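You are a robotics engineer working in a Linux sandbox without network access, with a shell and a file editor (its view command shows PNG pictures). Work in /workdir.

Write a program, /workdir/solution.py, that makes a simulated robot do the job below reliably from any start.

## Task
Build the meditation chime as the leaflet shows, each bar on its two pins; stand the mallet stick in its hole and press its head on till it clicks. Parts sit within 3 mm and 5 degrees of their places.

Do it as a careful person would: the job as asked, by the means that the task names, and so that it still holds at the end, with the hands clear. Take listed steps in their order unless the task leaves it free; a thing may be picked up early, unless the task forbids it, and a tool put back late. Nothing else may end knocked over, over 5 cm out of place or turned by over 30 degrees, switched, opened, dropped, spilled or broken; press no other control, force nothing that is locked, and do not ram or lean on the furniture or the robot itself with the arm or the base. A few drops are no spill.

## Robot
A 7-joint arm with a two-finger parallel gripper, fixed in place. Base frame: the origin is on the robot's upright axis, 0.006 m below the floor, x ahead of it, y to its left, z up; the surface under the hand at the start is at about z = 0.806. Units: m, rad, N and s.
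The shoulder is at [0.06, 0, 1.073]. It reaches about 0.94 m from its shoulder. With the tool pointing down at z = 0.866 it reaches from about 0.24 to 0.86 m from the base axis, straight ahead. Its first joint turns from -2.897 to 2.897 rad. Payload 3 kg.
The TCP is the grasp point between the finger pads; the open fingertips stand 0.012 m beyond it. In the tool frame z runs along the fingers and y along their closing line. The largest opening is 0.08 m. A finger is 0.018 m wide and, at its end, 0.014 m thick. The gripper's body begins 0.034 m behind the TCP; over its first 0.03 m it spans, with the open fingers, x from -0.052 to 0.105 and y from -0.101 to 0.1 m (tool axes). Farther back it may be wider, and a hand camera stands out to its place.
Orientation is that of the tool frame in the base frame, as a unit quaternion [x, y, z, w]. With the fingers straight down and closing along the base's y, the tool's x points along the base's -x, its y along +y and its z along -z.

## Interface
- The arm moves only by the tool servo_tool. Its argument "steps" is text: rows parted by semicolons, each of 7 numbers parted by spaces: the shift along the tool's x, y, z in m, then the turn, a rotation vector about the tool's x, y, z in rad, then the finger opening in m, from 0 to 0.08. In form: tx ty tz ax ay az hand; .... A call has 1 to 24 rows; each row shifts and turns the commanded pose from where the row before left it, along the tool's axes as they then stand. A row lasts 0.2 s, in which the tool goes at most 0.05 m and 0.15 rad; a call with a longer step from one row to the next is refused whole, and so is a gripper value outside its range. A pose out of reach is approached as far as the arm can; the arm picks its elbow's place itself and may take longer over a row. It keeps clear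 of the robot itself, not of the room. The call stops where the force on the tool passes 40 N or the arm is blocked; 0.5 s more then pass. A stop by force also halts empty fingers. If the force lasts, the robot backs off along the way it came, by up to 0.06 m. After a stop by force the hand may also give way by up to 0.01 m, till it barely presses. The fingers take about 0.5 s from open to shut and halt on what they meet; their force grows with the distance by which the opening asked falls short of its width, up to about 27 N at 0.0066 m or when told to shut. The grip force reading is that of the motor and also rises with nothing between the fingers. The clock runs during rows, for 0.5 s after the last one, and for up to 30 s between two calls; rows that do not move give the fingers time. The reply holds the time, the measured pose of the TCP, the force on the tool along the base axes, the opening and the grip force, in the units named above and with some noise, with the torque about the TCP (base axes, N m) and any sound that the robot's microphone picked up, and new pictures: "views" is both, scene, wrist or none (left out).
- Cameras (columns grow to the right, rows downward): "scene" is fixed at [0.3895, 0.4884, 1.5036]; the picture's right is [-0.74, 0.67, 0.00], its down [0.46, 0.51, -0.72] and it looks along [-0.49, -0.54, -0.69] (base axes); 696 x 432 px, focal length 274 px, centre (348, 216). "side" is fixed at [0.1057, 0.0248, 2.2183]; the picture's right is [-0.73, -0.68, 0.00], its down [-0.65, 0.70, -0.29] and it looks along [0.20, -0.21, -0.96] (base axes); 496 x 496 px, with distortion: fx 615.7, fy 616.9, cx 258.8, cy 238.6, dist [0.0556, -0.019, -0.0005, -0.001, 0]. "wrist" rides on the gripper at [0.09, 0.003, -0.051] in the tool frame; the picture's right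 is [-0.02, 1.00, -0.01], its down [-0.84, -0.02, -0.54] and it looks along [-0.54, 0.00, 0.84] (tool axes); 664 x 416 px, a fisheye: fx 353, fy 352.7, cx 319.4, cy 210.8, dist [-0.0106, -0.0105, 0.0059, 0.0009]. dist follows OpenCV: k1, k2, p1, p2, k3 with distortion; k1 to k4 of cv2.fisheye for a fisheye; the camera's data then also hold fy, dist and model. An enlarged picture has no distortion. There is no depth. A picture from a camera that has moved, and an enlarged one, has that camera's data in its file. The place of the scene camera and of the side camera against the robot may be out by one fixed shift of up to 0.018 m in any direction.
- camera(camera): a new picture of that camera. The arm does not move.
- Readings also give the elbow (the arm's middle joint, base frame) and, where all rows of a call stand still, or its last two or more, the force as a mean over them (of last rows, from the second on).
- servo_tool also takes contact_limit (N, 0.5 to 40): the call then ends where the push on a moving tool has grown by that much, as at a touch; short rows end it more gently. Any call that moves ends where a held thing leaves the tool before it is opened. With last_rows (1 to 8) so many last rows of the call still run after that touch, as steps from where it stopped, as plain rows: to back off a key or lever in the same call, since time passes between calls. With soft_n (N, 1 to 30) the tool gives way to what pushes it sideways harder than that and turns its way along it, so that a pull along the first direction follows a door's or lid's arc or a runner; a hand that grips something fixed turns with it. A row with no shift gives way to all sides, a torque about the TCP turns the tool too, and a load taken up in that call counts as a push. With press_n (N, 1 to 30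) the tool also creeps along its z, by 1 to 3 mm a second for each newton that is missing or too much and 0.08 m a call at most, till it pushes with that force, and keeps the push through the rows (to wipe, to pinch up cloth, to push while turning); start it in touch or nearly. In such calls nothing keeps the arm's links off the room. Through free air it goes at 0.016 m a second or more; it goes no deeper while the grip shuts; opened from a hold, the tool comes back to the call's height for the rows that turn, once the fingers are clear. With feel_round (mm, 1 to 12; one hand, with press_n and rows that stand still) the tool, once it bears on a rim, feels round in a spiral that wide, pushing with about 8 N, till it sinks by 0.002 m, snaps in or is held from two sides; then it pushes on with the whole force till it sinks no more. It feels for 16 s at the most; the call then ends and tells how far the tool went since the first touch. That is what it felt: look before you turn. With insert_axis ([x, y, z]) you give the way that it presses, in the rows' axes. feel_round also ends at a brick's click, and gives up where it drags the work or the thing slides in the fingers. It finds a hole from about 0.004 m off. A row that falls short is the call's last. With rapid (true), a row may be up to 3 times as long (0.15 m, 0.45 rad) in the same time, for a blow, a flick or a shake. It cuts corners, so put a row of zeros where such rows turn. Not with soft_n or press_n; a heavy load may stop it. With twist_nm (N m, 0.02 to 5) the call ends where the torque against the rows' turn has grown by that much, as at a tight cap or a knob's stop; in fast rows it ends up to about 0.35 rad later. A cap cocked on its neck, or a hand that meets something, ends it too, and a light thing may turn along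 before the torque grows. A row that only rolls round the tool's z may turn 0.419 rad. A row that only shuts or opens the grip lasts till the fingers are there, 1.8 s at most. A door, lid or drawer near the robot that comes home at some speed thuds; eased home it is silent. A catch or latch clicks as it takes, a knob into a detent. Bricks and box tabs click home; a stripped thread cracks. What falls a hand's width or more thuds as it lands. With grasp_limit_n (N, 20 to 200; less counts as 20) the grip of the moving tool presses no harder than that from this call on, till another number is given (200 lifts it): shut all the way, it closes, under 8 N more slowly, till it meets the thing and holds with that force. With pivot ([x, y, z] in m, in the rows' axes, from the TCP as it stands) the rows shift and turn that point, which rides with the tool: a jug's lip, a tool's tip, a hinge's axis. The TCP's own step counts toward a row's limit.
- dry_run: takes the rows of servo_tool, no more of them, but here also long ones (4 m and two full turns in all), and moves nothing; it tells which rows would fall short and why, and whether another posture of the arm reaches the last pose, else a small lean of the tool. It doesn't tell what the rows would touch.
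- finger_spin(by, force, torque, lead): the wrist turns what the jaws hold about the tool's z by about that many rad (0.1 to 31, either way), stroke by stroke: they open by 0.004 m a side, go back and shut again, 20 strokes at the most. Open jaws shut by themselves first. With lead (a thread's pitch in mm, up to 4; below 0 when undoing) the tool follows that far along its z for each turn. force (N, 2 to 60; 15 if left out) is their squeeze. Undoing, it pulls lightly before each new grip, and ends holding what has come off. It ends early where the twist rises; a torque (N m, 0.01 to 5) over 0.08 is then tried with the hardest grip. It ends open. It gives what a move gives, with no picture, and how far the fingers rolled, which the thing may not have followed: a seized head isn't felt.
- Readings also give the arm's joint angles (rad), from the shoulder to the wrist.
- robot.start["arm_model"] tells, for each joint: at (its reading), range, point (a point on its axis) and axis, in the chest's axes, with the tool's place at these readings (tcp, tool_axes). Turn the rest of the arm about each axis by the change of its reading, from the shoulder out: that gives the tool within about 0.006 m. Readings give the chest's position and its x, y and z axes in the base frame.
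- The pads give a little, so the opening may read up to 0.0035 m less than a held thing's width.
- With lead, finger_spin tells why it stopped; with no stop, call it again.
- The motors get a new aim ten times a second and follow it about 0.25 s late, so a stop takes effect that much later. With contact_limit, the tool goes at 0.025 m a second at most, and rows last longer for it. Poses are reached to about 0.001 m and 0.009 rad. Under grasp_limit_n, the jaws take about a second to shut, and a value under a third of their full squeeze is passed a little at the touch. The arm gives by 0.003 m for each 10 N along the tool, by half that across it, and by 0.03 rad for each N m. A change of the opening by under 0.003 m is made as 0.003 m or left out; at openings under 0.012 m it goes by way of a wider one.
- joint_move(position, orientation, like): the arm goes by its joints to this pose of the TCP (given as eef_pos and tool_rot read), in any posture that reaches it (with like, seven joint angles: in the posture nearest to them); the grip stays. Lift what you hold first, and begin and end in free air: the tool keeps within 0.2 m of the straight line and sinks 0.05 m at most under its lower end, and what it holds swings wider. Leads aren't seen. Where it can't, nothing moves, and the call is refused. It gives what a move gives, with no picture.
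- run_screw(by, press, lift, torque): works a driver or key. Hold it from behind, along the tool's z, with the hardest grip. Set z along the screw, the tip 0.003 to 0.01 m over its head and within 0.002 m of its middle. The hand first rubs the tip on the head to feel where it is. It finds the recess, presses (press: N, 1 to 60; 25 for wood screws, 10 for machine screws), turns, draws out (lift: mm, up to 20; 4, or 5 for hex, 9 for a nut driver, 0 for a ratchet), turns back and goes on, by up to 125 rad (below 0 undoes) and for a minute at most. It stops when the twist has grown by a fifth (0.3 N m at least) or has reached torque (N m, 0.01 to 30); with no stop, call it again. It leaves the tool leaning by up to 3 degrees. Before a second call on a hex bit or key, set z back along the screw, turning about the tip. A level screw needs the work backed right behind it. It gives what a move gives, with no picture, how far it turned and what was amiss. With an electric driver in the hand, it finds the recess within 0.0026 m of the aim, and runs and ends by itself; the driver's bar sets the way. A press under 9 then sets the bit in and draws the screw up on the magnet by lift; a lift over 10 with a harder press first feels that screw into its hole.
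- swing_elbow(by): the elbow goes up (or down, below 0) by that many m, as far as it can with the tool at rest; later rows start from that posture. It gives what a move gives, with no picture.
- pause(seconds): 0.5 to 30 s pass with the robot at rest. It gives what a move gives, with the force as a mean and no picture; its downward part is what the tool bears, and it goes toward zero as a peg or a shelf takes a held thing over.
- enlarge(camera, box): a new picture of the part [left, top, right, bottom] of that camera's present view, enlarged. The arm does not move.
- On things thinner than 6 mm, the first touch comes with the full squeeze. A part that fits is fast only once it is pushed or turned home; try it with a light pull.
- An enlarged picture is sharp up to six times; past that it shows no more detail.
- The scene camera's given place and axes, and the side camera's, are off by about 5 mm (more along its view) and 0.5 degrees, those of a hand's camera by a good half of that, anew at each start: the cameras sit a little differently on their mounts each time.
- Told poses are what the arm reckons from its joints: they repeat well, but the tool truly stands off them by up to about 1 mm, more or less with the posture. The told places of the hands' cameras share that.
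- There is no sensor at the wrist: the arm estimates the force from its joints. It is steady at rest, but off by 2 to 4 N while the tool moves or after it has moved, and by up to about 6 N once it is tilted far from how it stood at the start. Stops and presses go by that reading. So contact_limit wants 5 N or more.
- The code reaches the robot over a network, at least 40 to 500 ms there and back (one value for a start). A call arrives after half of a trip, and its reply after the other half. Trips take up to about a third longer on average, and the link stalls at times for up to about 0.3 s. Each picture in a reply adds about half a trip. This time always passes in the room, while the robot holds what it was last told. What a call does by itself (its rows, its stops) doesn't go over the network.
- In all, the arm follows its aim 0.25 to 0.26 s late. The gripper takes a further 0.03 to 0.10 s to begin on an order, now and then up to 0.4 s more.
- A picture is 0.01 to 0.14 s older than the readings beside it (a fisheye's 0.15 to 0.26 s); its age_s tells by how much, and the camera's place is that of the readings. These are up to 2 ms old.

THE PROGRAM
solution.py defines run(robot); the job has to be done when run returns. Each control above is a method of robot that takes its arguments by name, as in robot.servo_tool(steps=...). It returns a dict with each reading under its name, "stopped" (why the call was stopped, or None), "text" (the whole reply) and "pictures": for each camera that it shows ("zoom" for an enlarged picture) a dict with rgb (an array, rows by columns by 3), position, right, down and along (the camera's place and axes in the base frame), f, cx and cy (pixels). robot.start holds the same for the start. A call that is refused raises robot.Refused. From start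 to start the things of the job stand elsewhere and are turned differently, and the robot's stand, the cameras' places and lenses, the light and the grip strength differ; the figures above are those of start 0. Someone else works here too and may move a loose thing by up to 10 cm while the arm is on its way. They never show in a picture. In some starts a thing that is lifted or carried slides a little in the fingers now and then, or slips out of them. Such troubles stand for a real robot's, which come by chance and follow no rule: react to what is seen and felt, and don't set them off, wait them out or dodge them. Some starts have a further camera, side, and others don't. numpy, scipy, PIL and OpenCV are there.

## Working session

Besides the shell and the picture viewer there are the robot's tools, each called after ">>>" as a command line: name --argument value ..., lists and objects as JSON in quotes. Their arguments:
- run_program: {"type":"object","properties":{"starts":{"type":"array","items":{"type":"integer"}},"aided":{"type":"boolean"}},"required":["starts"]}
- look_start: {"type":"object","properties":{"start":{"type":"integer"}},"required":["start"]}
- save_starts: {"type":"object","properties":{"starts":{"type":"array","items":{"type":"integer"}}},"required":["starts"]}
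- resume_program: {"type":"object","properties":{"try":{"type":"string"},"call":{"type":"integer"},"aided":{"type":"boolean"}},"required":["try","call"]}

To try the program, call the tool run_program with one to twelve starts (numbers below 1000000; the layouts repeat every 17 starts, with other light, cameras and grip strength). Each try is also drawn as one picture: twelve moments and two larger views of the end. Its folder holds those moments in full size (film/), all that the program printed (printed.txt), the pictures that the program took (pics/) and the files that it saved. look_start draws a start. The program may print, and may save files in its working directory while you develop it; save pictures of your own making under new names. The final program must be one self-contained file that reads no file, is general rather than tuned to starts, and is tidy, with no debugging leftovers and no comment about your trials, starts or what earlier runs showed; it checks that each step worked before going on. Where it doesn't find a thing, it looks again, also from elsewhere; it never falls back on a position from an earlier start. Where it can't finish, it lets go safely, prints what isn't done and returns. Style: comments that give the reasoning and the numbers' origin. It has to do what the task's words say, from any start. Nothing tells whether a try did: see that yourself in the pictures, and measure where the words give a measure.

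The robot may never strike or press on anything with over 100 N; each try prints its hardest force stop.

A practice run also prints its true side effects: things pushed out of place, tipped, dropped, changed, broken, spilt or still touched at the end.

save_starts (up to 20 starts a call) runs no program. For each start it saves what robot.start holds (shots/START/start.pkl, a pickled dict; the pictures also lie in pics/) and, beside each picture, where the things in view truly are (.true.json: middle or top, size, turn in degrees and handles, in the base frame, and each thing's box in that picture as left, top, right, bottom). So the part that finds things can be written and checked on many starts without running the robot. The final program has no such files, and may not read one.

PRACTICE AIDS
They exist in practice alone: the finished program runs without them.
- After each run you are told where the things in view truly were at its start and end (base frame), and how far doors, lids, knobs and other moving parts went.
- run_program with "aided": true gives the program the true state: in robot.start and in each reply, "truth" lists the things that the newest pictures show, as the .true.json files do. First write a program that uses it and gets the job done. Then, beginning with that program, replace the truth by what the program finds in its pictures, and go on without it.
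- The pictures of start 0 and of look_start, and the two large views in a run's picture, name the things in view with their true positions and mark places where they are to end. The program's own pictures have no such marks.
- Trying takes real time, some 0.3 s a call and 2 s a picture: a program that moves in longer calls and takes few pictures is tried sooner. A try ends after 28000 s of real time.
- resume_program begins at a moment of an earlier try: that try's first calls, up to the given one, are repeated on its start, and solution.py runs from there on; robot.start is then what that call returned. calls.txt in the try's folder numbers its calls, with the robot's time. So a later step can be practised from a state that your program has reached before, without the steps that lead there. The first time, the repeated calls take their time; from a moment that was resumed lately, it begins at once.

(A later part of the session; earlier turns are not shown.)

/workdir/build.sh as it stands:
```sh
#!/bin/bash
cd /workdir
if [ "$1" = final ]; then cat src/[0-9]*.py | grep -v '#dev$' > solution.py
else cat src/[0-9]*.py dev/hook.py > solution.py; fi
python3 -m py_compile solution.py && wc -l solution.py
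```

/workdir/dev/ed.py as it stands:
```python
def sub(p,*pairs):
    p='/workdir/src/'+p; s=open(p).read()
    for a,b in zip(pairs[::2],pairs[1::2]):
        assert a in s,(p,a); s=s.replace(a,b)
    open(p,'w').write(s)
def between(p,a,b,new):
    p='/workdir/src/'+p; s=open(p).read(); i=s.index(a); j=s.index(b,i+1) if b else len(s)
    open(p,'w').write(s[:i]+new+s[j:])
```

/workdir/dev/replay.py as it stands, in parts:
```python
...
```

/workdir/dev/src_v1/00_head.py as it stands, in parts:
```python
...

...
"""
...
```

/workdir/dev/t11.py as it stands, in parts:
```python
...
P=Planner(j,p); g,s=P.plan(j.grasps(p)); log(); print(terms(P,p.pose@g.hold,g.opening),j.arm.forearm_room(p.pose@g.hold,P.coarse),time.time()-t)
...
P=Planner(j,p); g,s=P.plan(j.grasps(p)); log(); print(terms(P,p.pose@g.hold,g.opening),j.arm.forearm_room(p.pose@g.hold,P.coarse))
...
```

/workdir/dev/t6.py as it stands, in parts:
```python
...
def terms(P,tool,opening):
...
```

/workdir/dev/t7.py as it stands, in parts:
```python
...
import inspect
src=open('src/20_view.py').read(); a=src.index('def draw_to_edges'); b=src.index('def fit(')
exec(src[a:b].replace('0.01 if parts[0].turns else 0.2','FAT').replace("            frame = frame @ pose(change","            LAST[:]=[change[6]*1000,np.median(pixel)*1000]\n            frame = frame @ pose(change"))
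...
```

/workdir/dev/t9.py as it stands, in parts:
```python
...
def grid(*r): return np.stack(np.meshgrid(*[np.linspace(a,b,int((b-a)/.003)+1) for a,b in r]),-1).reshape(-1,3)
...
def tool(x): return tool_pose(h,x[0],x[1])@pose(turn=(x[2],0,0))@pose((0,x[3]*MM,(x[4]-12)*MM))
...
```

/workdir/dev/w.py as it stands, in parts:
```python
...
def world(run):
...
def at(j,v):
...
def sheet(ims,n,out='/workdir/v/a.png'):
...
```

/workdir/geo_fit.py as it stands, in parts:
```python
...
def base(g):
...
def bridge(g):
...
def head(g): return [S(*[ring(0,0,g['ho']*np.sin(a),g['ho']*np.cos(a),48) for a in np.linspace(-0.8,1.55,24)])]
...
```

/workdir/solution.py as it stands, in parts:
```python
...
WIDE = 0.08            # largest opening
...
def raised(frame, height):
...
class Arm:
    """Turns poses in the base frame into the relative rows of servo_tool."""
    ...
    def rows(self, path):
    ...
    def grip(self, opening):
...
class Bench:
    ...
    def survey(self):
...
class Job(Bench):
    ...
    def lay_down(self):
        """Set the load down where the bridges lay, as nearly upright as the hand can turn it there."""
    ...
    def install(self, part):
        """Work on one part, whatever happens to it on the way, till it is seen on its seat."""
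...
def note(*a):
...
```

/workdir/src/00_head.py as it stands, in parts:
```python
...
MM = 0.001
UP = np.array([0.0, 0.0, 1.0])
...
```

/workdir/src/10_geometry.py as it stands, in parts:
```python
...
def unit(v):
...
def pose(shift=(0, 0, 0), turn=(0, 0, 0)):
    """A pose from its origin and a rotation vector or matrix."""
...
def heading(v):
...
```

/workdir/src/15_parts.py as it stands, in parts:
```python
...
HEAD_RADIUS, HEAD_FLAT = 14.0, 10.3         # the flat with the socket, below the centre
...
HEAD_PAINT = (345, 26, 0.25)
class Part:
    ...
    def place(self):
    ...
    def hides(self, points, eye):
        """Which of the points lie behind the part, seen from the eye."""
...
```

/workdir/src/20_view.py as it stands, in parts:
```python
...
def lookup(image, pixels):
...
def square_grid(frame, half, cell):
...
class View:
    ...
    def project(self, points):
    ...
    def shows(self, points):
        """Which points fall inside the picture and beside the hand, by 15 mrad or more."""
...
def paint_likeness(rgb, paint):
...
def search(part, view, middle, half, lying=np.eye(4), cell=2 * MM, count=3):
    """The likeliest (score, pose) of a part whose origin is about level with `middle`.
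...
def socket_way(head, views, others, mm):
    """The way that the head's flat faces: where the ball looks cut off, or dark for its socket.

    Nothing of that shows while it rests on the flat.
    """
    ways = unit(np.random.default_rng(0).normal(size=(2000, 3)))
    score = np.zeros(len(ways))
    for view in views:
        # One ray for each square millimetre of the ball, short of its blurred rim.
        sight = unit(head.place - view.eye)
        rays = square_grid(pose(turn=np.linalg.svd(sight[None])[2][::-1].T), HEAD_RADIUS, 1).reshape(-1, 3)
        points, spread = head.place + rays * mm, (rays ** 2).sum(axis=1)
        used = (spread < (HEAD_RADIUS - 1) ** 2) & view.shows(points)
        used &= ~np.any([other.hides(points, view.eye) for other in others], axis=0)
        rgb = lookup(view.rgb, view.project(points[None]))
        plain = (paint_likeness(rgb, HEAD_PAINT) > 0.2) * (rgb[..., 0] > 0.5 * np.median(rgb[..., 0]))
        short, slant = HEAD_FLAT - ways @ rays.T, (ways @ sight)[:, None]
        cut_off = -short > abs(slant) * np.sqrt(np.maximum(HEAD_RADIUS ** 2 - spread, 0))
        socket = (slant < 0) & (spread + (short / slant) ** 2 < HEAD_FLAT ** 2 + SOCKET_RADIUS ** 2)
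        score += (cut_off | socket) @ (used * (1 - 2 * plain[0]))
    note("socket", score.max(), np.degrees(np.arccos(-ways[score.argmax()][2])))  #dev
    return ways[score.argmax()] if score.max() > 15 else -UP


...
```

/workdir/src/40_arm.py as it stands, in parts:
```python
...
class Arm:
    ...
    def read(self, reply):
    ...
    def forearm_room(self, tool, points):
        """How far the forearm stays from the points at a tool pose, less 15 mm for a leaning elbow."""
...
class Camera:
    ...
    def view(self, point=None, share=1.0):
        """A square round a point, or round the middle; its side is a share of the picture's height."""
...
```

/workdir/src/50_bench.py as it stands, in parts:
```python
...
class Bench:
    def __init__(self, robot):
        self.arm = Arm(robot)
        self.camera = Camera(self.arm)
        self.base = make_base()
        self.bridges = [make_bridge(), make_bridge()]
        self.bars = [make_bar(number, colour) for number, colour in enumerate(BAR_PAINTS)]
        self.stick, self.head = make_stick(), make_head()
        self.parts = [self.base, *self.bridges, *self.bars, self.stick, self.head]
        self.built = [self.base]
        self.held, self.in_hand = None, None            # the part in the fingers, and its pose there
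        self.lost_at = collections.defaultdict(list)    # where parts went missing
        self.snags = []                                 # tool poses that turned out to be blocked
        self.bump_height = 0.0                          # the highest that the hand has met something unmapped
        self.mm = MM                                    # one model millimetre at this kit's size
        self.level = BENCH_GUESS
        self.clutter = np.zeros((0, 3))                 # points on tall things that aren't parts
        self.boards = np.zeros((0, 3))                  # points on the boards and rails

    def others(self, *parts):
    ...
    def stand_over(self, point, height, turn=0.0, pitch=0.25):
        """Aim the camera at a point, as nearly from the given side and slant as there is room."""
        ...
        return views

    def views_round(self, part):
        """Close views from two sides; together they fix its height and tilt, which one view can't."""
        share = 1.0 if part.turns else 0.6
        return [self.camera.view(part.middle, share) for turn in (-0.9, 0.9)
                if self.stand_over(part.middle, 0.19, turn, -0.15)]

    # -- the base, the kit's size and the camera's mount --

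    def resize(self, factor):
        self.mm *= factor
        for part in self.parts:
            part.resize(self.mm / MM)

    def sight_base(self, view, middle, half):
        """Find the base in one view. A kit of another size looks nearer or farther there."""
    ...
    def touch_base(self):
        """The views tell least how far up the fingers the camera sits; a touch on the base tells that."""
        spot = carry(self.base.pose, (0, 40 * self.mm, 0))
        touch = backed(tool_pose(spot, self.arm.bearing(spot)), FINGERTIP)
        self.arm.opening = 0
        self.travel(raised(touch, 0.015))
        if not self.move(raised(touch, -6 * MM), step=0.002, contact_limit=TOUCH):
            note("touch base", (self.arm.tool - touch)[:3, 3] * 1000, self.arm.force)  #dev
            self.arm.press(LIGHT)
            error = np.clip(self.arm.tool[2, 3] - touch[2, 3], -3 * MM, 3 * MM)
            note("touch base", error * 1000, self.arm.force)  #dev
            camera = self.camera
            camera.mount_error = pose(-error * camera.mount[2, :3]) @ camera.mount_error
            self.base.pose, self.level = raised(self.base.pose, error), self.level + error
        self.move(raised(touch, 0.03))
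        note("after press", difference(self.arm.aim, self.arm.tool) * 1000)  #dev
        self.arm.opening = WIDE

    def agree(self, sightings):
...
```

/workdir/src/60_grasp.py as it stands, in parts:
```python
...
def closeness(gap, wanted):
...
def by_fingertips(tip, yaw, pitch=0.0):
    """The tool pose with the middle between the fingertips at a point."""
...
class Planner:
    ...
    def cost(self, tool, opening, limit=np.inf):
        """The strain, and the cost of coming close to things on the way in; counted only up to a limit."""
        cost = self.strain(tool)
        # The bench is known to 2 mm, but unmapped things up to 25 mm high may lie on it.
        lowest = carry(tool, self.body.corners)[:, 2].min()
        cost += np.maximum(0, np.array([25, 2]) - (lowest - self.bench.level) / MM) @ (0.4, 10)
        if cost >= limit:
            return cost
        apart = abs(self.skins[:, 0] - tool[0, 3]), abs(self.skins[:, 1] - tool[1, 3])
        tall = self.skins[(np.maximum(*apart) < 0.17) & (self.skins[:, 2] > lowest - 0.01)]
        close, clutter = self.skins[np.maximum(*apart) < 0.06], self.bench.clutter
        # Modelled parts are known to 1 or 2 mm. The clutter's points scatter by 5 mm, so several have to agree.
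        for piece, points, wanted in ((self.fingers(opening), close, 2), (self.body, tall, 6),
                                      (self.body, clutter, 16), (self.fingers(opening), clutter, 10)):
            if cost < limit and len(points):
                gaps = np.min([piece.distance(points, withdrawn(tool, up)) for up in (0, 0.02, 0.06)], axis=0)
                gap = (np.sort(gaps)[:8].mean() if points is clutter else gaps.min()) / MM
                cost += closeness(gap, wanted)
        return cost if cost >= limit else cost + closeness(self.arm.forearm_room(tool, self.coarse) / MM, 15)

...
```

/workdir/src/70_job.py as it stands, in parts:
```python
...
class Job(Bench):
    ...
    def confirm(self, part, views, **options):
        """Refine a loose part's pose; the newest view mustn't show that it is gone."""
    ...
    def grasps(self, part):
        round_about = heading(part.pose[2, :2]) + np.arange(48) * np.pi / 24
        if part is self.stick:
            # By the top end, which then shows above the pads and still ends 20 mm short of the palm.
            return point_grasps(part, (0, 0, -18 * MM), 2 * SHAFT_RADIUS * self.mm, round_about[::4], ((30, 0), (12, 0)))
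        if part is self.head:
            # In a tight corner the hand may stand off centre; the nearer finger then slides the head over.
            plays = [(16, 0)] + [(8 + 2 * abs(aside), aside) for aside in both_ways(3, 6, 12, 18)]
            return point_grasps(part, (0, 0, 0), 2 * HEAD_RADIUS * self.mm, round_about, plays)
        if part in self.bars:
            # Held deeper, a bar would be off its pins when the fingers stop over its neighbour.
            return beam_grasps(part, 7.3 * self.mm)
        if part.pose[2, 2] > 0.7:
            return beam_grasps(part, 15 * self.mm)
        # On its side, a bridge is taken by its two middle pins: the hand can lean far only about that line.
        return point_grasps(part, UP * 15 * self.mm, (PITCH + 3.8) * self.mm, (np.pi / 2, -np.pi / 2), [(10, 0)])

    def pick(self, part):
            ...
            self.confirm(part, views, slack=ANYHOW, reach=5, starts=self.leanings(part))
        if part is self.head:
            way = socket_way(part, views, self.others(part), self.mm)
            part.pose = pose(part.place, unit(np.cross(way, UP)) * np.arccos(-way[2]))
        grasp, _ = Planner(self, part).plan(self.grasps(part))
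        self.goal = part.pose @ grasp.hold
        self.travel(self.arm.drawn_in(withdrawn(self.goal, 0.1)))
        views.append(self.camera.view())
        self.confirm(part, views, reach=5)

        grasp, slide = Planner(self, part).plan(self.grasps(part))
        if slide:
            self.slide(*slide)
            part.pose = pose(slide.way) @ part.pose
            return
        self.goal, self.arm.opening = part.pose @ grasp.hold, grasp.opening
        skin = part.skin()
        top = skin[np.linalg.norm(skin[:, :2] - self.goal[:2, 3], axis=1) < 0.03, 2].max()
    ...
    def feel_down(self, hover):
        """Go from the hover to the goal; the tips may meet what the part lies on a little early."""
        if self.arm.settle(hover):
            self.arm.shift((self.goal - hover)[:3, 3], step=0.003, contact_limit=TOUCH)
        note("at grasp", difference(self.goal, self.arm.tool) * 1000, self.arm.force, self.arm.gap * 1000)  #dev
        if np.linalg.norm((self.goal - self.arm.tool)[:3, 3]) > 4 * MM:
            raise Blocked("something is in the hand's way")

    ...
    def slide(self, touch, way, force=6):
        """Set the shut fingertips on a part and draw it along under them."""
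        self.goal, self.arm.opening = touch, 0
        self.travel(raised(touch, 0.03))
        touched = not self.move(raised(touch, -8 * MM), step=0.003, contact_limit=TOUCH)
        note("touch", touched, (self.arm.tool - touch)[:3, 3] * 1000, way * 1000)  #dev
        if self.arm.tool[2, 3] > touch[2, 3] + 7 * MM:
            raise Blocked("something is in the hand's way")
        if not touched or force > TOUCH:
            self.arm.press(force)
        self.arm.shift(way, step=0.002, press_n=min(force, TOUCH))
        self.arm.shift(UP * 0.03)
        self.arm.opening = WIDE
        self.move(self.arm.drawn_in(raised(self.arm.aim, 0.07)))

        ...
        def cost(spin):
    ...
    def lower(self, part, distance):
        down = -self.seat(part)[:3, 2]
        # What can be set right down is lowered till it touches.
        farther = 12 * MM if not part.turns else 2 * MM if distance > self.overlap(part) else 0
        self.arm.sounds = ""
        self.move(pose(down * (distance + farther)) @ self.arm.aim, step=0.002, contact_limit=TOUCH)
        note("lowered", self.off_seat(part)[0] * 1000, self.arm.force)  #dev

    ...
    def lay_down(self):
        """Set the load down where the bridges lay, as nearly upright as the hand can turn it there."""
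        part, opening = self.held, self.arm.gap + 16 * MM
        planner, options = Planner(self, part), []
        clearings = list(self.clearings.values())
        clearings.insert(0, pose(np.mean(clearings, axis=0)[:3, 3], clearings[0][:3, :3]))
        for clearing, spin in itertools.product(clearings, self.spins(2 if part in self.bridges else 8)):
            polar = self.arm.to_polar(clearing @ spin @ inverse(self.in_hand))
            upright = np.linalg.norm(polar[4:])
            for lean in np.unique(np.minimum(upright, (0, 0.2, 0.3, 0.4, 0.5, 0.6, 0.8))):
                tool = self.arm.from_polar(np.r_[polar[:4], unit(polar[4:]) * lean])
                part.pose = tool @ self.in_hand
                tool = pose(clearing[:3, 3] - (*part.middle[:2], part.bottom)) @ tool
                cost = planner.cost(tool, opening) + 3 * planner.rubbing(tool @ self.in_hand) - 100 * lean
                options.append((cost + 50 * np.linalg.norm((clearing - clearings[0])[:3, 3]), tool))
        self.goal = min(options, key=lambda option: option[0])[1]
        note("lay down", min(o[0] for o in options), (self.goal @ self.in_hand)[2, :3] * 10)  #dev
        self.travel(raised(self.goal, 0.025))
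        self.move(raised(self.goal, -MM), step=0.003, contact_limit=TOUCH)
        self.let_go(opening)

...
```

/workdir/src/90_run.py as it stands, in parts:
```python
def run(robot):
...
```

```bash
cd /workdir && cat > dev/t12.py <<'E'
exec(open('dev/w.py').read())
j,V=world('014_start5'); ims=[]; ims2=[]
for k,n in ((53,55),(54,55),(57,59),(80,82),(81,82),(82,83)):
    at(j,V[n]); v=V[k]; sight=unit(j.head.place-v.eye)
    R=np.column_stack([unit(np.cross(sight,UP)),np.cross(sight,unit(np.cross(sight,UP))),sight])
    g=square_grid(pose(j.head.place,R),18*j.mm,0.2*j.mm)[:180,:180]; rgb=lookup(v.rgb,v.project(g))
    m=np.dstack([paint_likeness(rgb,HEAD_PAINT)*255,(rgb[...,0]>0.5*np.median(rgb[20:160,20:160,0]))*255,0*rgb[...,0]]).astype(np.uint8)
    a=rgb[...,::-1].copy()
    for x in (a,m): cv2.circle(x,(90,90),65,(0,0,255),1)
    ims.append(a); ims2.append(m); print(k,np.degrees(np.arcsin(-sight[2])).round(),np.degrees(heading(-sight)).round(),np.linalg.norm(j.head.place-v.eye).round(2),v.shows(j.head.place[None]),[o.name for o in j.others(j.head) if o.hides(j.head.place[None],v.eye)[0]])
sheet(ims+ims2,6)
E
python3 dev/t12.py
```

```text
53 38.0 -163.0 0.32 [ True] []
54 29.0 -60.0 0.4 [ True] []
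57 38.0 -163.0 0.32 [ True] []
80 38.0 -164.0 0.32 [ True] []
81 38.0 -61.0 0.32 [ True] []
82 83.0 -23.0 0.21 [ True] []
```

View /workdir/v/a.png

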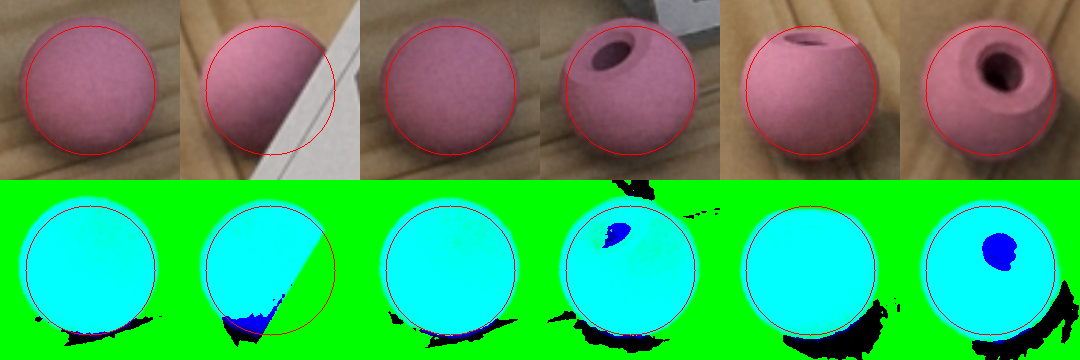

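```bash
cd /workdir && python3 - <<'E'
exec(open('/workdir/dev/ed.py').read())
sub('20_view.py','''        rays = square_grid(pose(turn=np.linalg.svd(sight[None])[2][::-1].T), HEAD_RADIUS, 1).reshape(-1, 3)
''','''        grid = square_grid(pose(turn=np.linalg.svd(sight[None])[2][::-1].T), HEAD_RADIUS + 6, 1)
        rgb, rays = lookup(view.rgb, view.project(head.place + grid * mm)), grid.reshape(-1, 3)
        # Shading darkens the ball toward its rim; only the socket is darker than all round it.
        red = rgb[..., 0] * (np.linalg.norm(grid, axis=2) < HEAD_RADIUS)
        plain = red > 0.8 * cv2.morphologyEx(red, cv2.MORPH_CLOSE, np.ones((11, 11)))
        plain &= paint_likeness(rgb, HEAD_PAINT) > 0.2
''','''        rgb = lookup(view.rgb, view.project(points[None]))
        plain = (paint_likeness(rgb, HEAD_PAINT) > 0.2) * (rgb[..., 0] > 0.5 * np.median(rgb[..., 0]))
''','','plain[0]','plain.ravel()','(HEAD_RADIUS - 1) ** 2','(HEAD_RADIUS - 0.6) ** 2','score.max() > 15','score.max() > 12')
between('50_bench.py','    def views_round(','    # -- the base','''    def views_round(self, part):
        """Close views from several sides; together they fix its height and tilt, which one view can't."""
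        share, turns = 1.0 if part.turns else 0.6, (3.0, 0.9, -0.9)[part is not self.head:]
        return [self.camera.view(part.middle, share) for turn in turns
                if self.stand_over(part.middle, 0.19, turn, -0.15) and self.in_sight(part.middle)]

    def in_sight(self, point):
        sight = unit((self.arm.tool @ self.camera.mount)[:3, 3] - point)
        return np.sum(np.linalg.norm(np.cross(self.clutter - point, sight), axis=1) < 20 * MM) < 5

''')
s=open('/workdir/src/70_job.py').read()
a='''        if part is self.head:
            way = socket_way(part, views, self.others(part), self.mm)
            part.pose = pose(part.place, unit(np.cross(way, UP)) * np.arccos(-way[2]))
'''
sub('70_job.py',a,'','''        self.confirm(part, views, reach=5)
''','''        self.confirm(part, views, reach=5)
'''+a)
E
./build.sh; sed -i 's/for ks in .*/for ks in ((53,55),(57,59),(73,75),(80,81),(81,),(80,),(80,81,82)):/' dev/t11.py; cat >> dev/t11.py <<'E'
for a in (0,3,6,9,12):
  for yaw,pitch in ((4.0,.8),(4.1,.8),(4.1,.9),(4.2,.9)):
    t=by_fingertips(p.place,yaw,pitch)@pose((0,a*MM,8*MM)); o=(36+2*a)*MM
    print(a,yaw,pitch,round(P.cost(t,o)),terms(P,t,o),round(j.arm.forearm_room(t,P.coarse)*1000))
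E
python3 dev/t11.py
```

```text
1851 solution.py
socket 1.00 17.16
socket 1.00 18.10
socket 1.00 23.74
socket 38.00 155.54
socket 7.00 155.23
socket 29.00 162.82
socket 83.00 158.10
plan 133.52 29.00 [9.2 -15.7 5.3] [25.7 19.7 -47.3] 108.14 72.30
strain 14.0 spare 2 low 23 f-skin 34.7 b-skin 23.6 b-cl -1.7 f-cl -6.2 0.010052426994149946 3.418433904647827
plan 132.90 29.00 [9.2 -15.7 5.3] [25.7 19.7 -47.3] 108.14 72.30
strain 14.0 spare 2 low 23 f-skin 34.7 b-skin 23.6 b-cl -1.7 f-cl -6.2 0.010832312133667601
[] [inf inf]
0 4.0 0.8 367 strain 9.6 spare 11 low 6 f-skin 49.3 b-skin 25.1 b-cl -8.1 f-cl 4.7 -18
0 4.1 0.8 334 strain 9.1 spare 12 low 6 f-skin 49.7 b-skin 25.1 b-cl -12.6 f-cl 1.3 -14
0 4.1 0.9 636 strain 8.2 spare 14 low -1 f-skin 45.8 b-skin 25.1 b-cl -8.6 f-cl 0.8 -36
0 4.2 0.9 587 strain 8.2 spare 14 low -1 f-skin 48.1 b-skin 19.1 b-cl -14.3 f-cl -0.6 -26
3 4.0 0.8 349 strain 9.2 spare 12 low 6 f-skin 46.6 b-skin 25.1 b-cl -6.6 f-cl -0.4 -18
3 4.1 0.8 358 strain 8.8 spare 13 low 6 f-skin 48.1 b-skin 25.1 b-cl -12.6 f-cl -1.4 -15
3 4.1 0.9 654 strain 8.0 spare 14 low -1 f-skin 43.8 b-skin 24.7 b-cl -10.4 f-cl -1.8 -35
3 4.2 0.9 616 strain 8.1 spare 14 low -1 f-skin 48.1 b-skin 17.5 b-cl -14.3 f-cl -3.2 -26
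6 4.0 0.8 370 strain 8.8 spare 13 low 6 f-skin 44.8 b-skin 25.1 b-cl -6.9 f-cl -3.9 -18
6 4.1 0.8 422 strain 8.5 spare 13 low 6 f-skin 48.1 b-skin 23.7 b-cl -12.9 f-cl -7.0 -15
6 4.1 0.9 727 strain 7.7 spare 15 low -1 f-skin 42.3 b-skin 21.7 b-cl -13.4 f-cl -6.2 -36
6 4.2 0.9 671 strain 8.0 spare 14 low -1 f-skin 48.1 b-skin 15.7 b-cl -16.4 f-cl -6.6 -26
9 4.0 0.8 422 strain 8.4 spare 13 low 6 f-skin 41.9 b-skin 25.1 b-cl -8.2 f-cl -5.6 -18
9 4.1 0.8 446 strain 8.3 spare 14 low 6 f-skin 48.1 b-skin 21.7 b-cl -12.9 f-cl -7.4 -14
9 4.1 0.9 761 strain 7.5 spare 15 low -1 f-skin 42.3 b-skin 19.7 b-cl -14.2 f-cl -6.8 -35
9 4.2 0.9 682 strain 7.9 spare 14 low -1 f-skin 48.1 b-skin 14.3 b-cl -16.4 f-cl -5.9 -28
12 4.0 0.8 440 strain 7.9 spare 14 low 6 f-skin 41.1 b-skin 25.1 b-cl -8.2 f-cl -7.0 -18
12 4.1 0.8 447 strain 8.0 spare 14 low 6 f-skin 48.1 b-skin 18.7 b-cl -13.0 f-cl -7.2 -14
12 4.1 0.9 774 strain 7.2 spare 16 low -1 f-skin 42.3 b-skin 17.2 b-cl -16.0 f-cl -7.3 -35
12 4.2 0.9 704 strain 7.8 spare 15 low -1 f-skin 48.1 b-skin 13.6 b-cl -16.4 f-cl -6.0 -29
```

```bash
cd /workdir
cat > dev/x_drop.py <<'E'

_travel=Bench.travel; _move=Arm.move
def _tr(self,target):
    h=self.held
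    if h and DROPS.get(h.name.split()[-1],0)>_N[h] and not getattr(self,'_laying',0):
        _N[h]+=1; self.arm._drop=_R.uniform(*SPAN)
    _travel(self,target)
def _mv(self,*targets,**o):
    f=getattr(self,'_drop',None)
    if f is None: return _move(self,*targets,**o)
    self._drop=None; path=[self.aim]
    for t in targets[:2]: path+=self.between(path[-1],t,.045,.14)
    path=path[1:]; k=min(int(f*len(path)),17); a,b=path[:k+1],(path[k+1:k+3] or [path[k]])
    r=self.rows(a); self.aim=a[-1]; self.opening=min(WIDE,self.gap+.012); r+=';'+self.rows(b+[b[-1]]); self.aim=b[-1]
    self.read(self.robot.servo_tool(steps=r))
    if self.reply['stopped']: self.aim=self.tool
    self.grip(0); note('DROP',f); return False
Bench.travel=_tr; Arm.move=_mv; _N=collections.Counter()
def _build(self):
    global _R
    _R=np.random.default_rng(SEED+int(abs(self.arm.tool[:3,3].sum())*1e4))
    self.survey()
    self.bridges.sort(key=lambda bridge: np.linalg.norm(bridge.place - self.base.place))
    for part in PARTS(self):
        try: self.install(part)
        except Setback as e:
            note('FAILED',e)
            if self.held: self.lay_down()
    print('missing',[p.name for p in PARTS(self) if p not in self.built])
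Job.build=_build
MOST_STEPS=10; SEED=0; SPAN=(.1,.9)
DROPS={'bar':1}; PARTS=lambda s:(*s.bridges,*s.bars)
E
./build.sh && cat dev/x_drop.py >> solution.py
```

```text
1851 solution.py
```

>>> run_program --starts '[3,6]' --aided true

```text
start 3: the program ran to its end; ended at 1382 s after 680 calls; force stops 0; side effects: none; picture: runs/015_start3/film.png
truly, at the start (base frame, m): chime base middle [0.338, 0.478, 0.815], turned -50.0 degrees; pin bridge middle [0.466, 0.57, 0.815], turned -50.0 degrees; pin bridge middle [0.485, 0.666, 0.815], turned 136.0 degrees; chime bar middle [0.138, 0.69, 0.812], turned 127.0 degrees; chime bar middle [0.535, 0.237, 0.812], turned 147.0 degrees; chime bar middle [0.616, 0.13, 0.812], turned -55.0 degrees; chime bar middle [0.017, 0.753, 0.812], turned 146.0 degrees; chime bar middle [0.145, 0.65, 0.812], turned 131.0 degrees; chime bar middle [0.578, 0.179, 0.812], turned 124.0 degrees; chime bar middle [0.478, 0.245, 0.812], turned 132.0 degrees; chime bar middle [0.088, 0.729, 0.812], turned -30.0 degrees; mallet stick middle [0.581, 0.476, 0.872], turned 121.0 degrees; mallet head middle [0.462, 0.491, 0.803], turned -71.0 degrees; bar board middle [0.091, 0.711, 0.8], turned -41.0 degrees
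truly, at the end (base frame, m): chime base middle [0.338, 0.478, 0.815], turned -50.0 degrees; pin bridge middle [0.304, 0.465, 0.844], turned -46.0 degrees; pin bridge middle [0.356, 0.509, 0.844], turned -53.0 degrees; chime bar middle [0.256, 0.576, 0.85], turned -50.0 degrees; chime bar middle [0.277, 0.55, 0.85], turned 130.0 degrees; chime bar middle [0.299, 0.524, 0.85], turned -49.0 degrees; chime bar middle [0.319, 0.499, 0.85], turned 131.0 degrees; chime bar middle [0.341, 0.474, 0.85], turned 130.0 degrees; chime bar middle [0.363, 0.45, 0.85], turned -50.0 degrees; chime bar middle [0.384, 0.425, 0.85], turned 130.0 degrees; chime bar middle [0.405, 0.399, 0.85], turned -50.0 degrees; mallet stick middle [0.581, 0.477, 0.872], turned 121.0 degrees; mallet head middle [0.462, 0.491, 0.803], turned -71.0 degrees; bridge board middle [0.47, 0.611, 0.805], turned -50.0 degrees; add key middle [0.691, 0.318, 0.85], slid to -0.0 (shut 0.0, open 0.002); bar board middle [0.549, 0.207, 0.8], turned -40.0 degrees
truly, parts that move: middle bench drawer slides from 0 (shut) to 360 (open) mm: 0 at the start, 0 to 0 on the way, 0 at the end; add key slides from 0 (shut) to 2 (open) mm: -0 at the start, -0 to -0 on the way, -0 at the end; start key slides from 0 (shut) to 2 (open) mm: -0 at the start, -0 to -0 on the way, -0 at the end; mat spray trigger turns from 0 (shut) to 20 (open) degrees: -0 at the start, -0 to -0 on the way, -0 at the end; clear key slides from 0 (shut) to 2 (open) mm: -0 at the start, -0 to -0 on the way, -0 at the end
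missing []
The chime is built, and the mallet stands in its hole with its head on.

start 6: the program ran to its end; ended at 1366 s after 699 calls; force stops 1, the hardest at 40 N; side effects: none; picture: runs/015_start6/film.png
truly, at the start (base frame, m): chime base middle [0.417, 0.451, 0.828], turned -54.0 degrees; pin bridge middle [0.544, 0.6, 0.828], turned 120.0 degrees; pin bridge middle [0.585, 0.627, 0.828], turned -55.0 degrees; chime bar middle [0.16, 0.661, 0.825], turned 120.0 degrees; chime bar middle [0.073, 0.753, 0.825], turned -44.0 degrees; chime bar middle [0.635, 0.25, 0.825], turned -19.0 degrees; chime bar middle [0.728, 0.167, 0.825], turned 145.0 degrees; chime bar middle [0.142, 0.69, 0.825], turned 119.0 degrees; chime bar middle [0.687, 0.199, 0.825], turned -54.0 degrees; chime bar middle [0.22, 0.605, 0.825], turned -40.0 degrees; chime bar middle [0.58, 0.275, 0.825], turned 139.0 degrees; mallet stick middle [0.661, 0.497, 0.885], turned -124.0 degrees; mallet head middle [0.425, 0.611, 0.816], turned 128.0 degrees; bar board middle [0.157, 0.683, 0.813], turned -42.0 degrees
truly, at the end (base frame, m): chime base middle [0.417, 0.451, 0.828], turned -54.0 degrees; pin bridge middle [0.382, 0.441, 0.856], turned 129.0 degrees; pin bridge middle [0.438, 0.482, 0.856], turned -58.0 degrees; chime bar middle [0.343, 0.556, 0.863], turned -54.0 degrees; chime bar middle [0.363, 0.529, 0.863], turned -54.0 degrees; chime bar middle [0.381, 0.501, 0.863], turned 128.0 degrees; chime bar middle [0.401, 0.474, 0.863], turned 126.0 degrees; chime bar middle [0.42, 0.448, 0.863], turned -54.0 degrees; chime bar middle [0.439, 0.421, 0.863], turned -54.0 degrees; chime bar middle [0.457, 0.394, 0.863], turned -54.0 degrees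; chime bar middle [0.477, 0.366, 0.863], turned 126.0 degrees; mallet stick middle [0.662, 0.497, 0.885], turned -124.0 degrees; mallet head middle [0.425, 0.611, 0.816], turned 128.0 degrees; bar board middle [0.661, 0.209, 0.813], turned -47.0 degrees; add key middle [0.786, 0.335, 0.863], slid to -0.0 (shut 0.0, open 0.002); bridge board middle [0.538, 0.621, 0.818], turned -45.0 degrees
truly, parts that move: middle bench drawer slides from 0 (shut) to 360 (open) mm: 53.5 at the start, 53.5 to 53.5 on the way, 53.5 at the end; add key slides from 0 (shut) to 2 (open) mm: -0 at the start, -0 to -0 on the way, -0 at the end; start key slides from 0 (shut) to 2 (open) mm: -0 at the start, -0 to -0 on the way, -0 at the end; clear key slides from 0 (shut) to 2 (open) mm: -0 at the start, -0 to -0 on the way, -0 at the end
missing []
The chime is built, and the mallet stands in its hole with its head on.
```

```bash
cd /workdir && cat > S <<'E'
#!/usr/bin/env python3
# S run... : one line per part
import sys,re
for r in sys.argv[1:]:
    out='#'+r
    for l in open(f'/workdir/runs/{r}/log.txt'):
        w=l.split()
        if len(w)<4 or not re.match(r'c\d+$',w[0]): continue
        p,m=w[1],' '.join(w[3:])
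        if m.startswith('====='): out+=f'\n{p} {w[4]}:'
        elif m.startswith('SETBACK'): out+=f' !{p}:'+re.sub(r"the |out of fingers|something is in|where it was",'',m[8:].replace('the ',''))[:26].strip()
        elif m.startswith('spotted') and ':' in out: out+=f' {w[4][:3]}'+('?' if 'False' in m else '+')
        elif m.startswith('touch T') or m.startswith('touch F'): out+=f' slide{p}'
        elif m.startswith('plan'): plan=float(w[4])
        elif m.startswith('gripped'): out+=f' g{plan:.0f}'
        elif m.startswith('lowered'): out+=' L'
        elif m.startswith('lay down'): out+=f' lay{p}'
        elif m.startswith('socket') and float(w[4])>6: out+=f' sock{w[4][:-3]}/{w[5][:-3]}'
        elif m.startswith('head press'): out+=f' P{w[5]}'
        elif m.startswith('on seat'):
            v=[float(x) for x in re.search(r'\[(.*)\]',m)[1].split()]; out+=f' ={sum(x*x for x in v)**.5:.1f}'
        elif m.startswith('>') and 'snap' not in m and 'left the tool' not in m: out+=f' >{p}:'+re.sub(r'servo_tool|stopped in row \d+:|the |None','',m[2:]).strip()[:42]
        elif re.match('FAILED|REFUSED|Traceback',m): out+=f' {p} '+m[:80]
    print(out)
E
chmod +x S; ./S 015_start3 015_start6
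```

```text
#015_start3
p22 bridge: g2 L =0.8
p28 bridge: !p30:hand's way g19 L =0.6
p36 red: slidep37 g2 >p39:{'heard': 'thud'} [-1.4, -0.3, 1.9] 0.03 !p39:red bar slipped red+ slidep45 g11 L =0.8
p53 orange: g6 !p55:orange bar slipped ora+ g3 !p62:orange bar slipped ora+ g7 L =0.8
p73 yellow: g2 !p75:yellow bar slipped yel? yel+ g11 L =0.6
p86 green: g5 >p88:{'heard': 'thud'} [-2.7, 1.3, -0.7] 0.03 !p88:green bar slipped gre? gre+ slidep94 g15 layp98 !p100:green bar isn't gre+ g6 L =1.4
p111 teal: g2 !p113:teal bar slipped tea? tea+ g13 layp120 !p123:teal bar isn't tea+ g2 L =0.6
p134 blue: g2 !p136:blue bar slipped blu? blu+ g18 layp143 !p146:blue bar isn't blu+ g2 L =0.4
p157 purple: g2 >p159:{'heard': 'thud'} [0.4, -0.2, 0.5] 0.03 !p159:purple bar slipped pur+ slidep165 g13 L =1.0
p173 white: g5 !p175:white bar slipped whi+ g2 L =0.5
#015_start6
p22 bridge: g6 L =0.4
p28 bridge: g32 L =0.6
p34 red: slidep35 g2 !p37:red bar slipped red+ slidep43 !p47:hand's way !p51:hand's way g16 L =1.1
p59 orange: g2 !p61:orange bar slipped ora? ora+ >p67:force on tool passed its limit at 40 N (re slidep67 g16 !p71:orange bar slipped ora+ g16 L =1.0
p82 yellow: g2 !p84:yellow bar slipped yel? yel+ g10 L =1.2
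p95 green: g2 !p97:green bar slipped gre+ g2 L =1.2
p108 teal: g2 !p110:teal bar slipped tea? tea+ !p117:hand's way !p120:teal bar isn't tea? tea+ g10 layp127 g21 L =0.4
p135 blue: g2 !p137:blue bar slipped blu+ g2 L =1.4
p148 purple: g8 !p150:purple bar slipped pur? pur+ g79 layp157 !p161:purple bar isn't pur+ g9 L =0.9
p172 white: g2 !p174:white bar slipped whi? whi+ g7 layp181 !p185:white bar isn't whi+ g20 L =2.3
```

```bash
cd /workdir && cat > P <<'E'
#!/bin/bash
# P run from to : log lines by picture number
awk -v a=$2 -v b=$3 '/^c[0-9]+ p/{n=substr($2,2)+0; if(n>=a&&n<=b)print}' /workdir/runs/$1/log.txt | grep -v -E "settled|None {.stops so far" | cut -d' ' -f2,4- | sed 's/ truth err / T/; s/stopped in row/row/; s/the force on the tool changed by as much as was ask[ed]*/touch/' | cut -c1-${W:-135}
E
chmod +x P; ./P 015_start3 28 32; echo; ./P 015_start3 61 62; echo; ./P 015_start6 66 71; echo; ./P 015_start6 190 200 | grep -v "in hand\|travel"; python3 p.py 015_start3 4 0.45 30 015_start6 67 71 192
```

```text
p28 refit bridge 0.98 [0.7 0.2 0.3 1.1 -0.2 0.5] T[0.3 -0.1 -0.5]
p28 on seat? bridge [0.7 0.2 0.3] 0.07
p28 ===== bridge
p28 plan 18.60 8.50 [-0.0 0.6 0.4] [0.0 -8.6 -56.6] 32.91 33.72
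p28 travel at 147.60
p29 refit bridge 0.98 [0.5 0.6 0.3 22.5 -0.7 1.0] T[-0.6 -0.1 0.2]
p29 plan 19.38 8.50 [-0.0 0.7 -0.0] [0.0 -8.6 -56.6] 32.92 33.72
p29 travel at 124.01
p30 refit bridge 0.99 [0.0 0.3 0.2 -0.4 -0.5 -0.1] T[-0.8 -0.3 0.4]
p30 move ended row 14: touch [-0.2 -1.5 -3.8 13.2 -0.1 4.3] [-1.1 0.5 -2.1]
p30 at grasp [-0.3 -1.4 -3.8 13.2 -0.1 4.3] [-1.1 0.5 -2.1] 34.00
p30 SETBACK something is in the hand's way
p30 plan 19.92 8.50 [-0.0 0.7 0.1] [-0.0 -8.6 -56.6] -147.10 33.72
p30 travel at 124.14
p30 off aim [0.5 0.4 1.0 -10.2 -3.6 7.8]
p31 refit bridge 0.99 [0.4 -0.6 -0.1 -4.7 0.3 0.2] T[-0.6 0.4 0.3]
p31 plan 18.95 8.50 [-0.0 0.7 0.1] [-0.0 -8.6 -56.6] -147.11 33.72
p31 travel at 124.14
p32 refit bridge 0.99 [-0.1 0.1 0.4 2.8 0.9 -0.0] T[-0.6 0.2 0.7]
p32 at grasp [0.2 1.2 -1.3 -15.7 1.3 0.2] [-1.5 0.1 3.0] 34.00
p32 gripped 16.90 17.52 25.70 [-2.5 -0.7 4.1]
p32 place cost 0.74
p32 travel at 135.89

p61 refit orange bar 0.98 [0.3 0.8 -0.1 9.9 -1.0 1.3] T[0.3 -0.0 -0.5]
p61 plan 3.00 3.00 [-0.0 0.0 5.1] [0.0 0.0 -57.3] -17.18 27.41
p61 travel at 128.44
p62 refit orange bar 1.00 [-0.1 0.2 0.5 13.1 0.2 -0.4] T[0.0 0.1 0.0]
p62 at grasp [-0.3 0.1 -1.3 -1.4 -1.5 -1.2] [0.3 1.7 0.2] 27.40
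p62 gripped 18.40 19.41 26.00 [0.2 1.9 0.2]
p62 place cost 0.24
p62 travel at 117.27
p62 DROP 0.14
p62 SETBACK the orange bar slipped out of the fingers
p62 travel at 230.27

p66 refit orange bar 0.99 [-0.6 -1.1 1.9 -130.4 8.2 2.7] T[-0.3 0.2 0.6]
p66 plan 37.63 16.06 [57.4 0.0 4.8] [0.0 0.0 -57.3] -59.77 33.60 DRAG [50.0 0.0 -0.1]
p66 travel at 150.59
p67 refit orange bar 0.96 [-1.5 0.1 0.1 0.3 -0.1 -0.4] T[-1.3 -1.0 0.7]
p67 plan 37.30 16.06 [57.4 0.0 4.8] [0.0 0.0 -57.3] -59.83 33.60 DRAG [50.0 0.0 -0.1]
p67 travel at 112.22
p67   > servo_tool row 11: the force on the tool passed its limit at 40 N (the readings are from after the stop); the commanded pose is
p67 move ended row 11: the force on the tool passed its limit at 40 N (the [3.4 0.2 -9.6 2.2 0.3 -2.4] [-0.8 -0.8 -0.4]
p67 touch True [0.2 -0.4 2.2] [30.3 39.8 0.0]
p67 travel at 152.38
p67 off aim [1.2 0.5 2.4 2.7 4.5 -1.8]
p68 travel at 152.38
p69 refit orange bar 0.99 [0.2 -0.3 -0.0 -1.4 1.4 0.3] T[-0.7 0.8 0.7]
p69 plan 16.57 16.06 [57.4 -0.0 5.0] [0.0 0.0 -57.3] -58.82 33.60
p69 travel at 152.38
p70 refit orange bar 1.00 [-0.6 -0.4 -0.1 8.7 -0.2 0.5] T[-0.7 0.1 0.6]
p70 plan 16.42 16.06 [57.4 0.0 4.9] [0.0 0.0 -57.3] -58.77 33.60
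p70 travel at 112.39
p71 refit orange bar 0.99 [0.5 -0.2 0.4 -0.4 0.1 -0.5] T[-0.3 0.4 1.0]
p71 at grasp [-0.3 0.5 -0.1 1.7 -2.0 -0.5] [-0.4 0.5 2.8] 33.80
p71 gripped 18.70 19.60 29.50 [-0.4 0.6 2.8]
p71   > servo_tool row 6: the held thing left the tool; the commanded pose is now the measured one {} [-1.1, 0.3, -0.7] 0.00
p71 move ended row 6: the held thing left the tool; the commanded pose is  [0.1 0.4 3.3 -2.7 -2.0 1.3] [-1.1 0.3 -0.7]
p71 SETBACK the orange bar slipped out of the fingers
p71 travel at 225.31

p190 refit white bar 0.99 [0.8 3.5 3.3 -18.2 -11.4 8.3] T[0.5 0.6 0.2]
p190 plan 20.77 19.86 [29.2 0.4 9.2] [-16.9 -3.3 -54.6] -107.27 34.03
p191 refit white bar 0.99 [1.2 0.4 -0.5 -12.9 1.7 0.2] T[-0.7 0.5 -0.3]
p191 plan 19.64 19.20 [42.8 0.4 8.6] [-8.6 -3.4 -56.6] -107.91 34.03
p192 refit white bar 0.89 [-0.9 -0.1 1.4 11.5 -1.9 -0.0] T[0.2 0.3 1.1]
p192 at grasp [0.3 -0.2 0.2 -0.1 2.3 -2.8] [-0.5 1.2 -1.1] 34.30
p192 gripped 18.50 19.60 28.60 [-0.4 0.9 -0.9]
p192 place cost 0.25
p193 refit white bar 0.99 [-0.3 0.3 0.1 63.2 0.2 -0.0] T[0.4 1.0 1.3]
p193 chime 0.92 [-0.4 0.5 -0.3 0.7 -0.9 -0.8] T[-0.9 0.1 3.2]
p194 refit white bar 0.96 [0.1 0.0 -0.0 8.3 -0.5 0.5] T[0.5 0.8 2.1]
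p194 chime 0.94 [0.0 -0.3 0.3 -0.7 0.9 1.2] T[-1.2 -0.1 3.5]
p194 lowered [0.0 -0.2 8.5] [-1.5 -0.5 -1.0]
p195 refit white bar 0.99 [-0.4 -0.3 0.0 -1.3 1.8 -1.7] T[0.0 1.4 1.6]
p195 chime 0.95 [-0.3 -0.1 0.2 0.7 0.6 0.9] T[-1.5 0.0 3.7]
p195 is on? [0.5 -0.1 8.4] 8.78 0.37
p196 refit white bar 1.00 [-1.7 -0.8 1.1 2.6 11.2 -0.4] T[-1.4 -0.4 3.2]
p196 on seat? white bar [-1.8 -0.8 1.1] 0.66
p196 cpu 248.38
```

View /workdir/v/a.png

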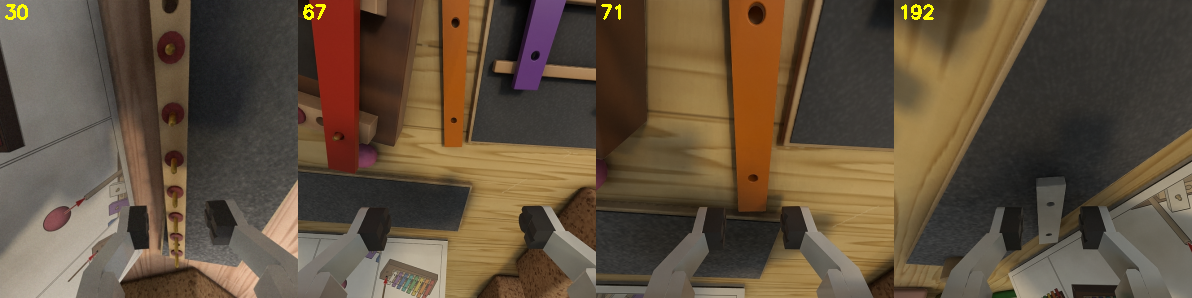

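```bash
cd /workdir && python3 - <<'E'
exec(open('/workdir/dev/ed.py').read())
sub('60_grasp.py','''((self.fingers(opening), close, 2), (self.body, tall, 6),
                                      (self.body, clutter, 16), (self.fingers(opening), clutter, 10)):''','''((self.fingers(opening), close, 2), (self.body, tall, 6),
                                      (self.body, clutter, 24), (self.fingers(opening), clutter, 10)):''',
'''                gap = (np.sort(gaps)[:8].mean() if points is clutter else gaps.min()) / MM
                cost += closeness(gap, wanted)
''','''                gap = (np.sort(gaps)[:8].mean() if points is clutter else gaps.min()) / MM
                cost += closeness(gap, wanted) * (2 if points is clutter else 1)
''',"The clutter's points scatter by 5 mm, so several have to agree.","The clutter's points scatter by 5 mm, so several\n        # have to agree, and they leave out blank patches, so they count double.")
sub('00_head.py','BENCH_GUESS','CREEP = 0.0015         # m a row toward a touch; at twice that, hard things already meet with 40 N\nBENCH_GUESS')
sub('50_bench.py','step=0.002, contact_limit','step=CREEP, contact_limit')
sub('70_job.py','raised(touch, -8 * MM), step=0.003','raised(touch, -8 * MM), step=CREEP','@ self.arm.aim, step=0.002, contact_limit','@ self.arm.aim, step=CREEP, contact_limit','raised(self.goal, -MM), step=0.003','raised(self.goal, -MM), step=CREEP','[:3, 3], step=0.003, contact_limit','[:3, 3], step=CREEP, contact_limit')
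E
./build.sh && cat dev/x_drop.py >> solution.py && echo "DROPS={'bridge':1,'stick':1,'head':1}; MOST_STEPS=12; PARTS=lambda s:(*s.bridges,*s.bars,s.stick,s.head)" >> solution.py
```

```text
1853 solution.py
```

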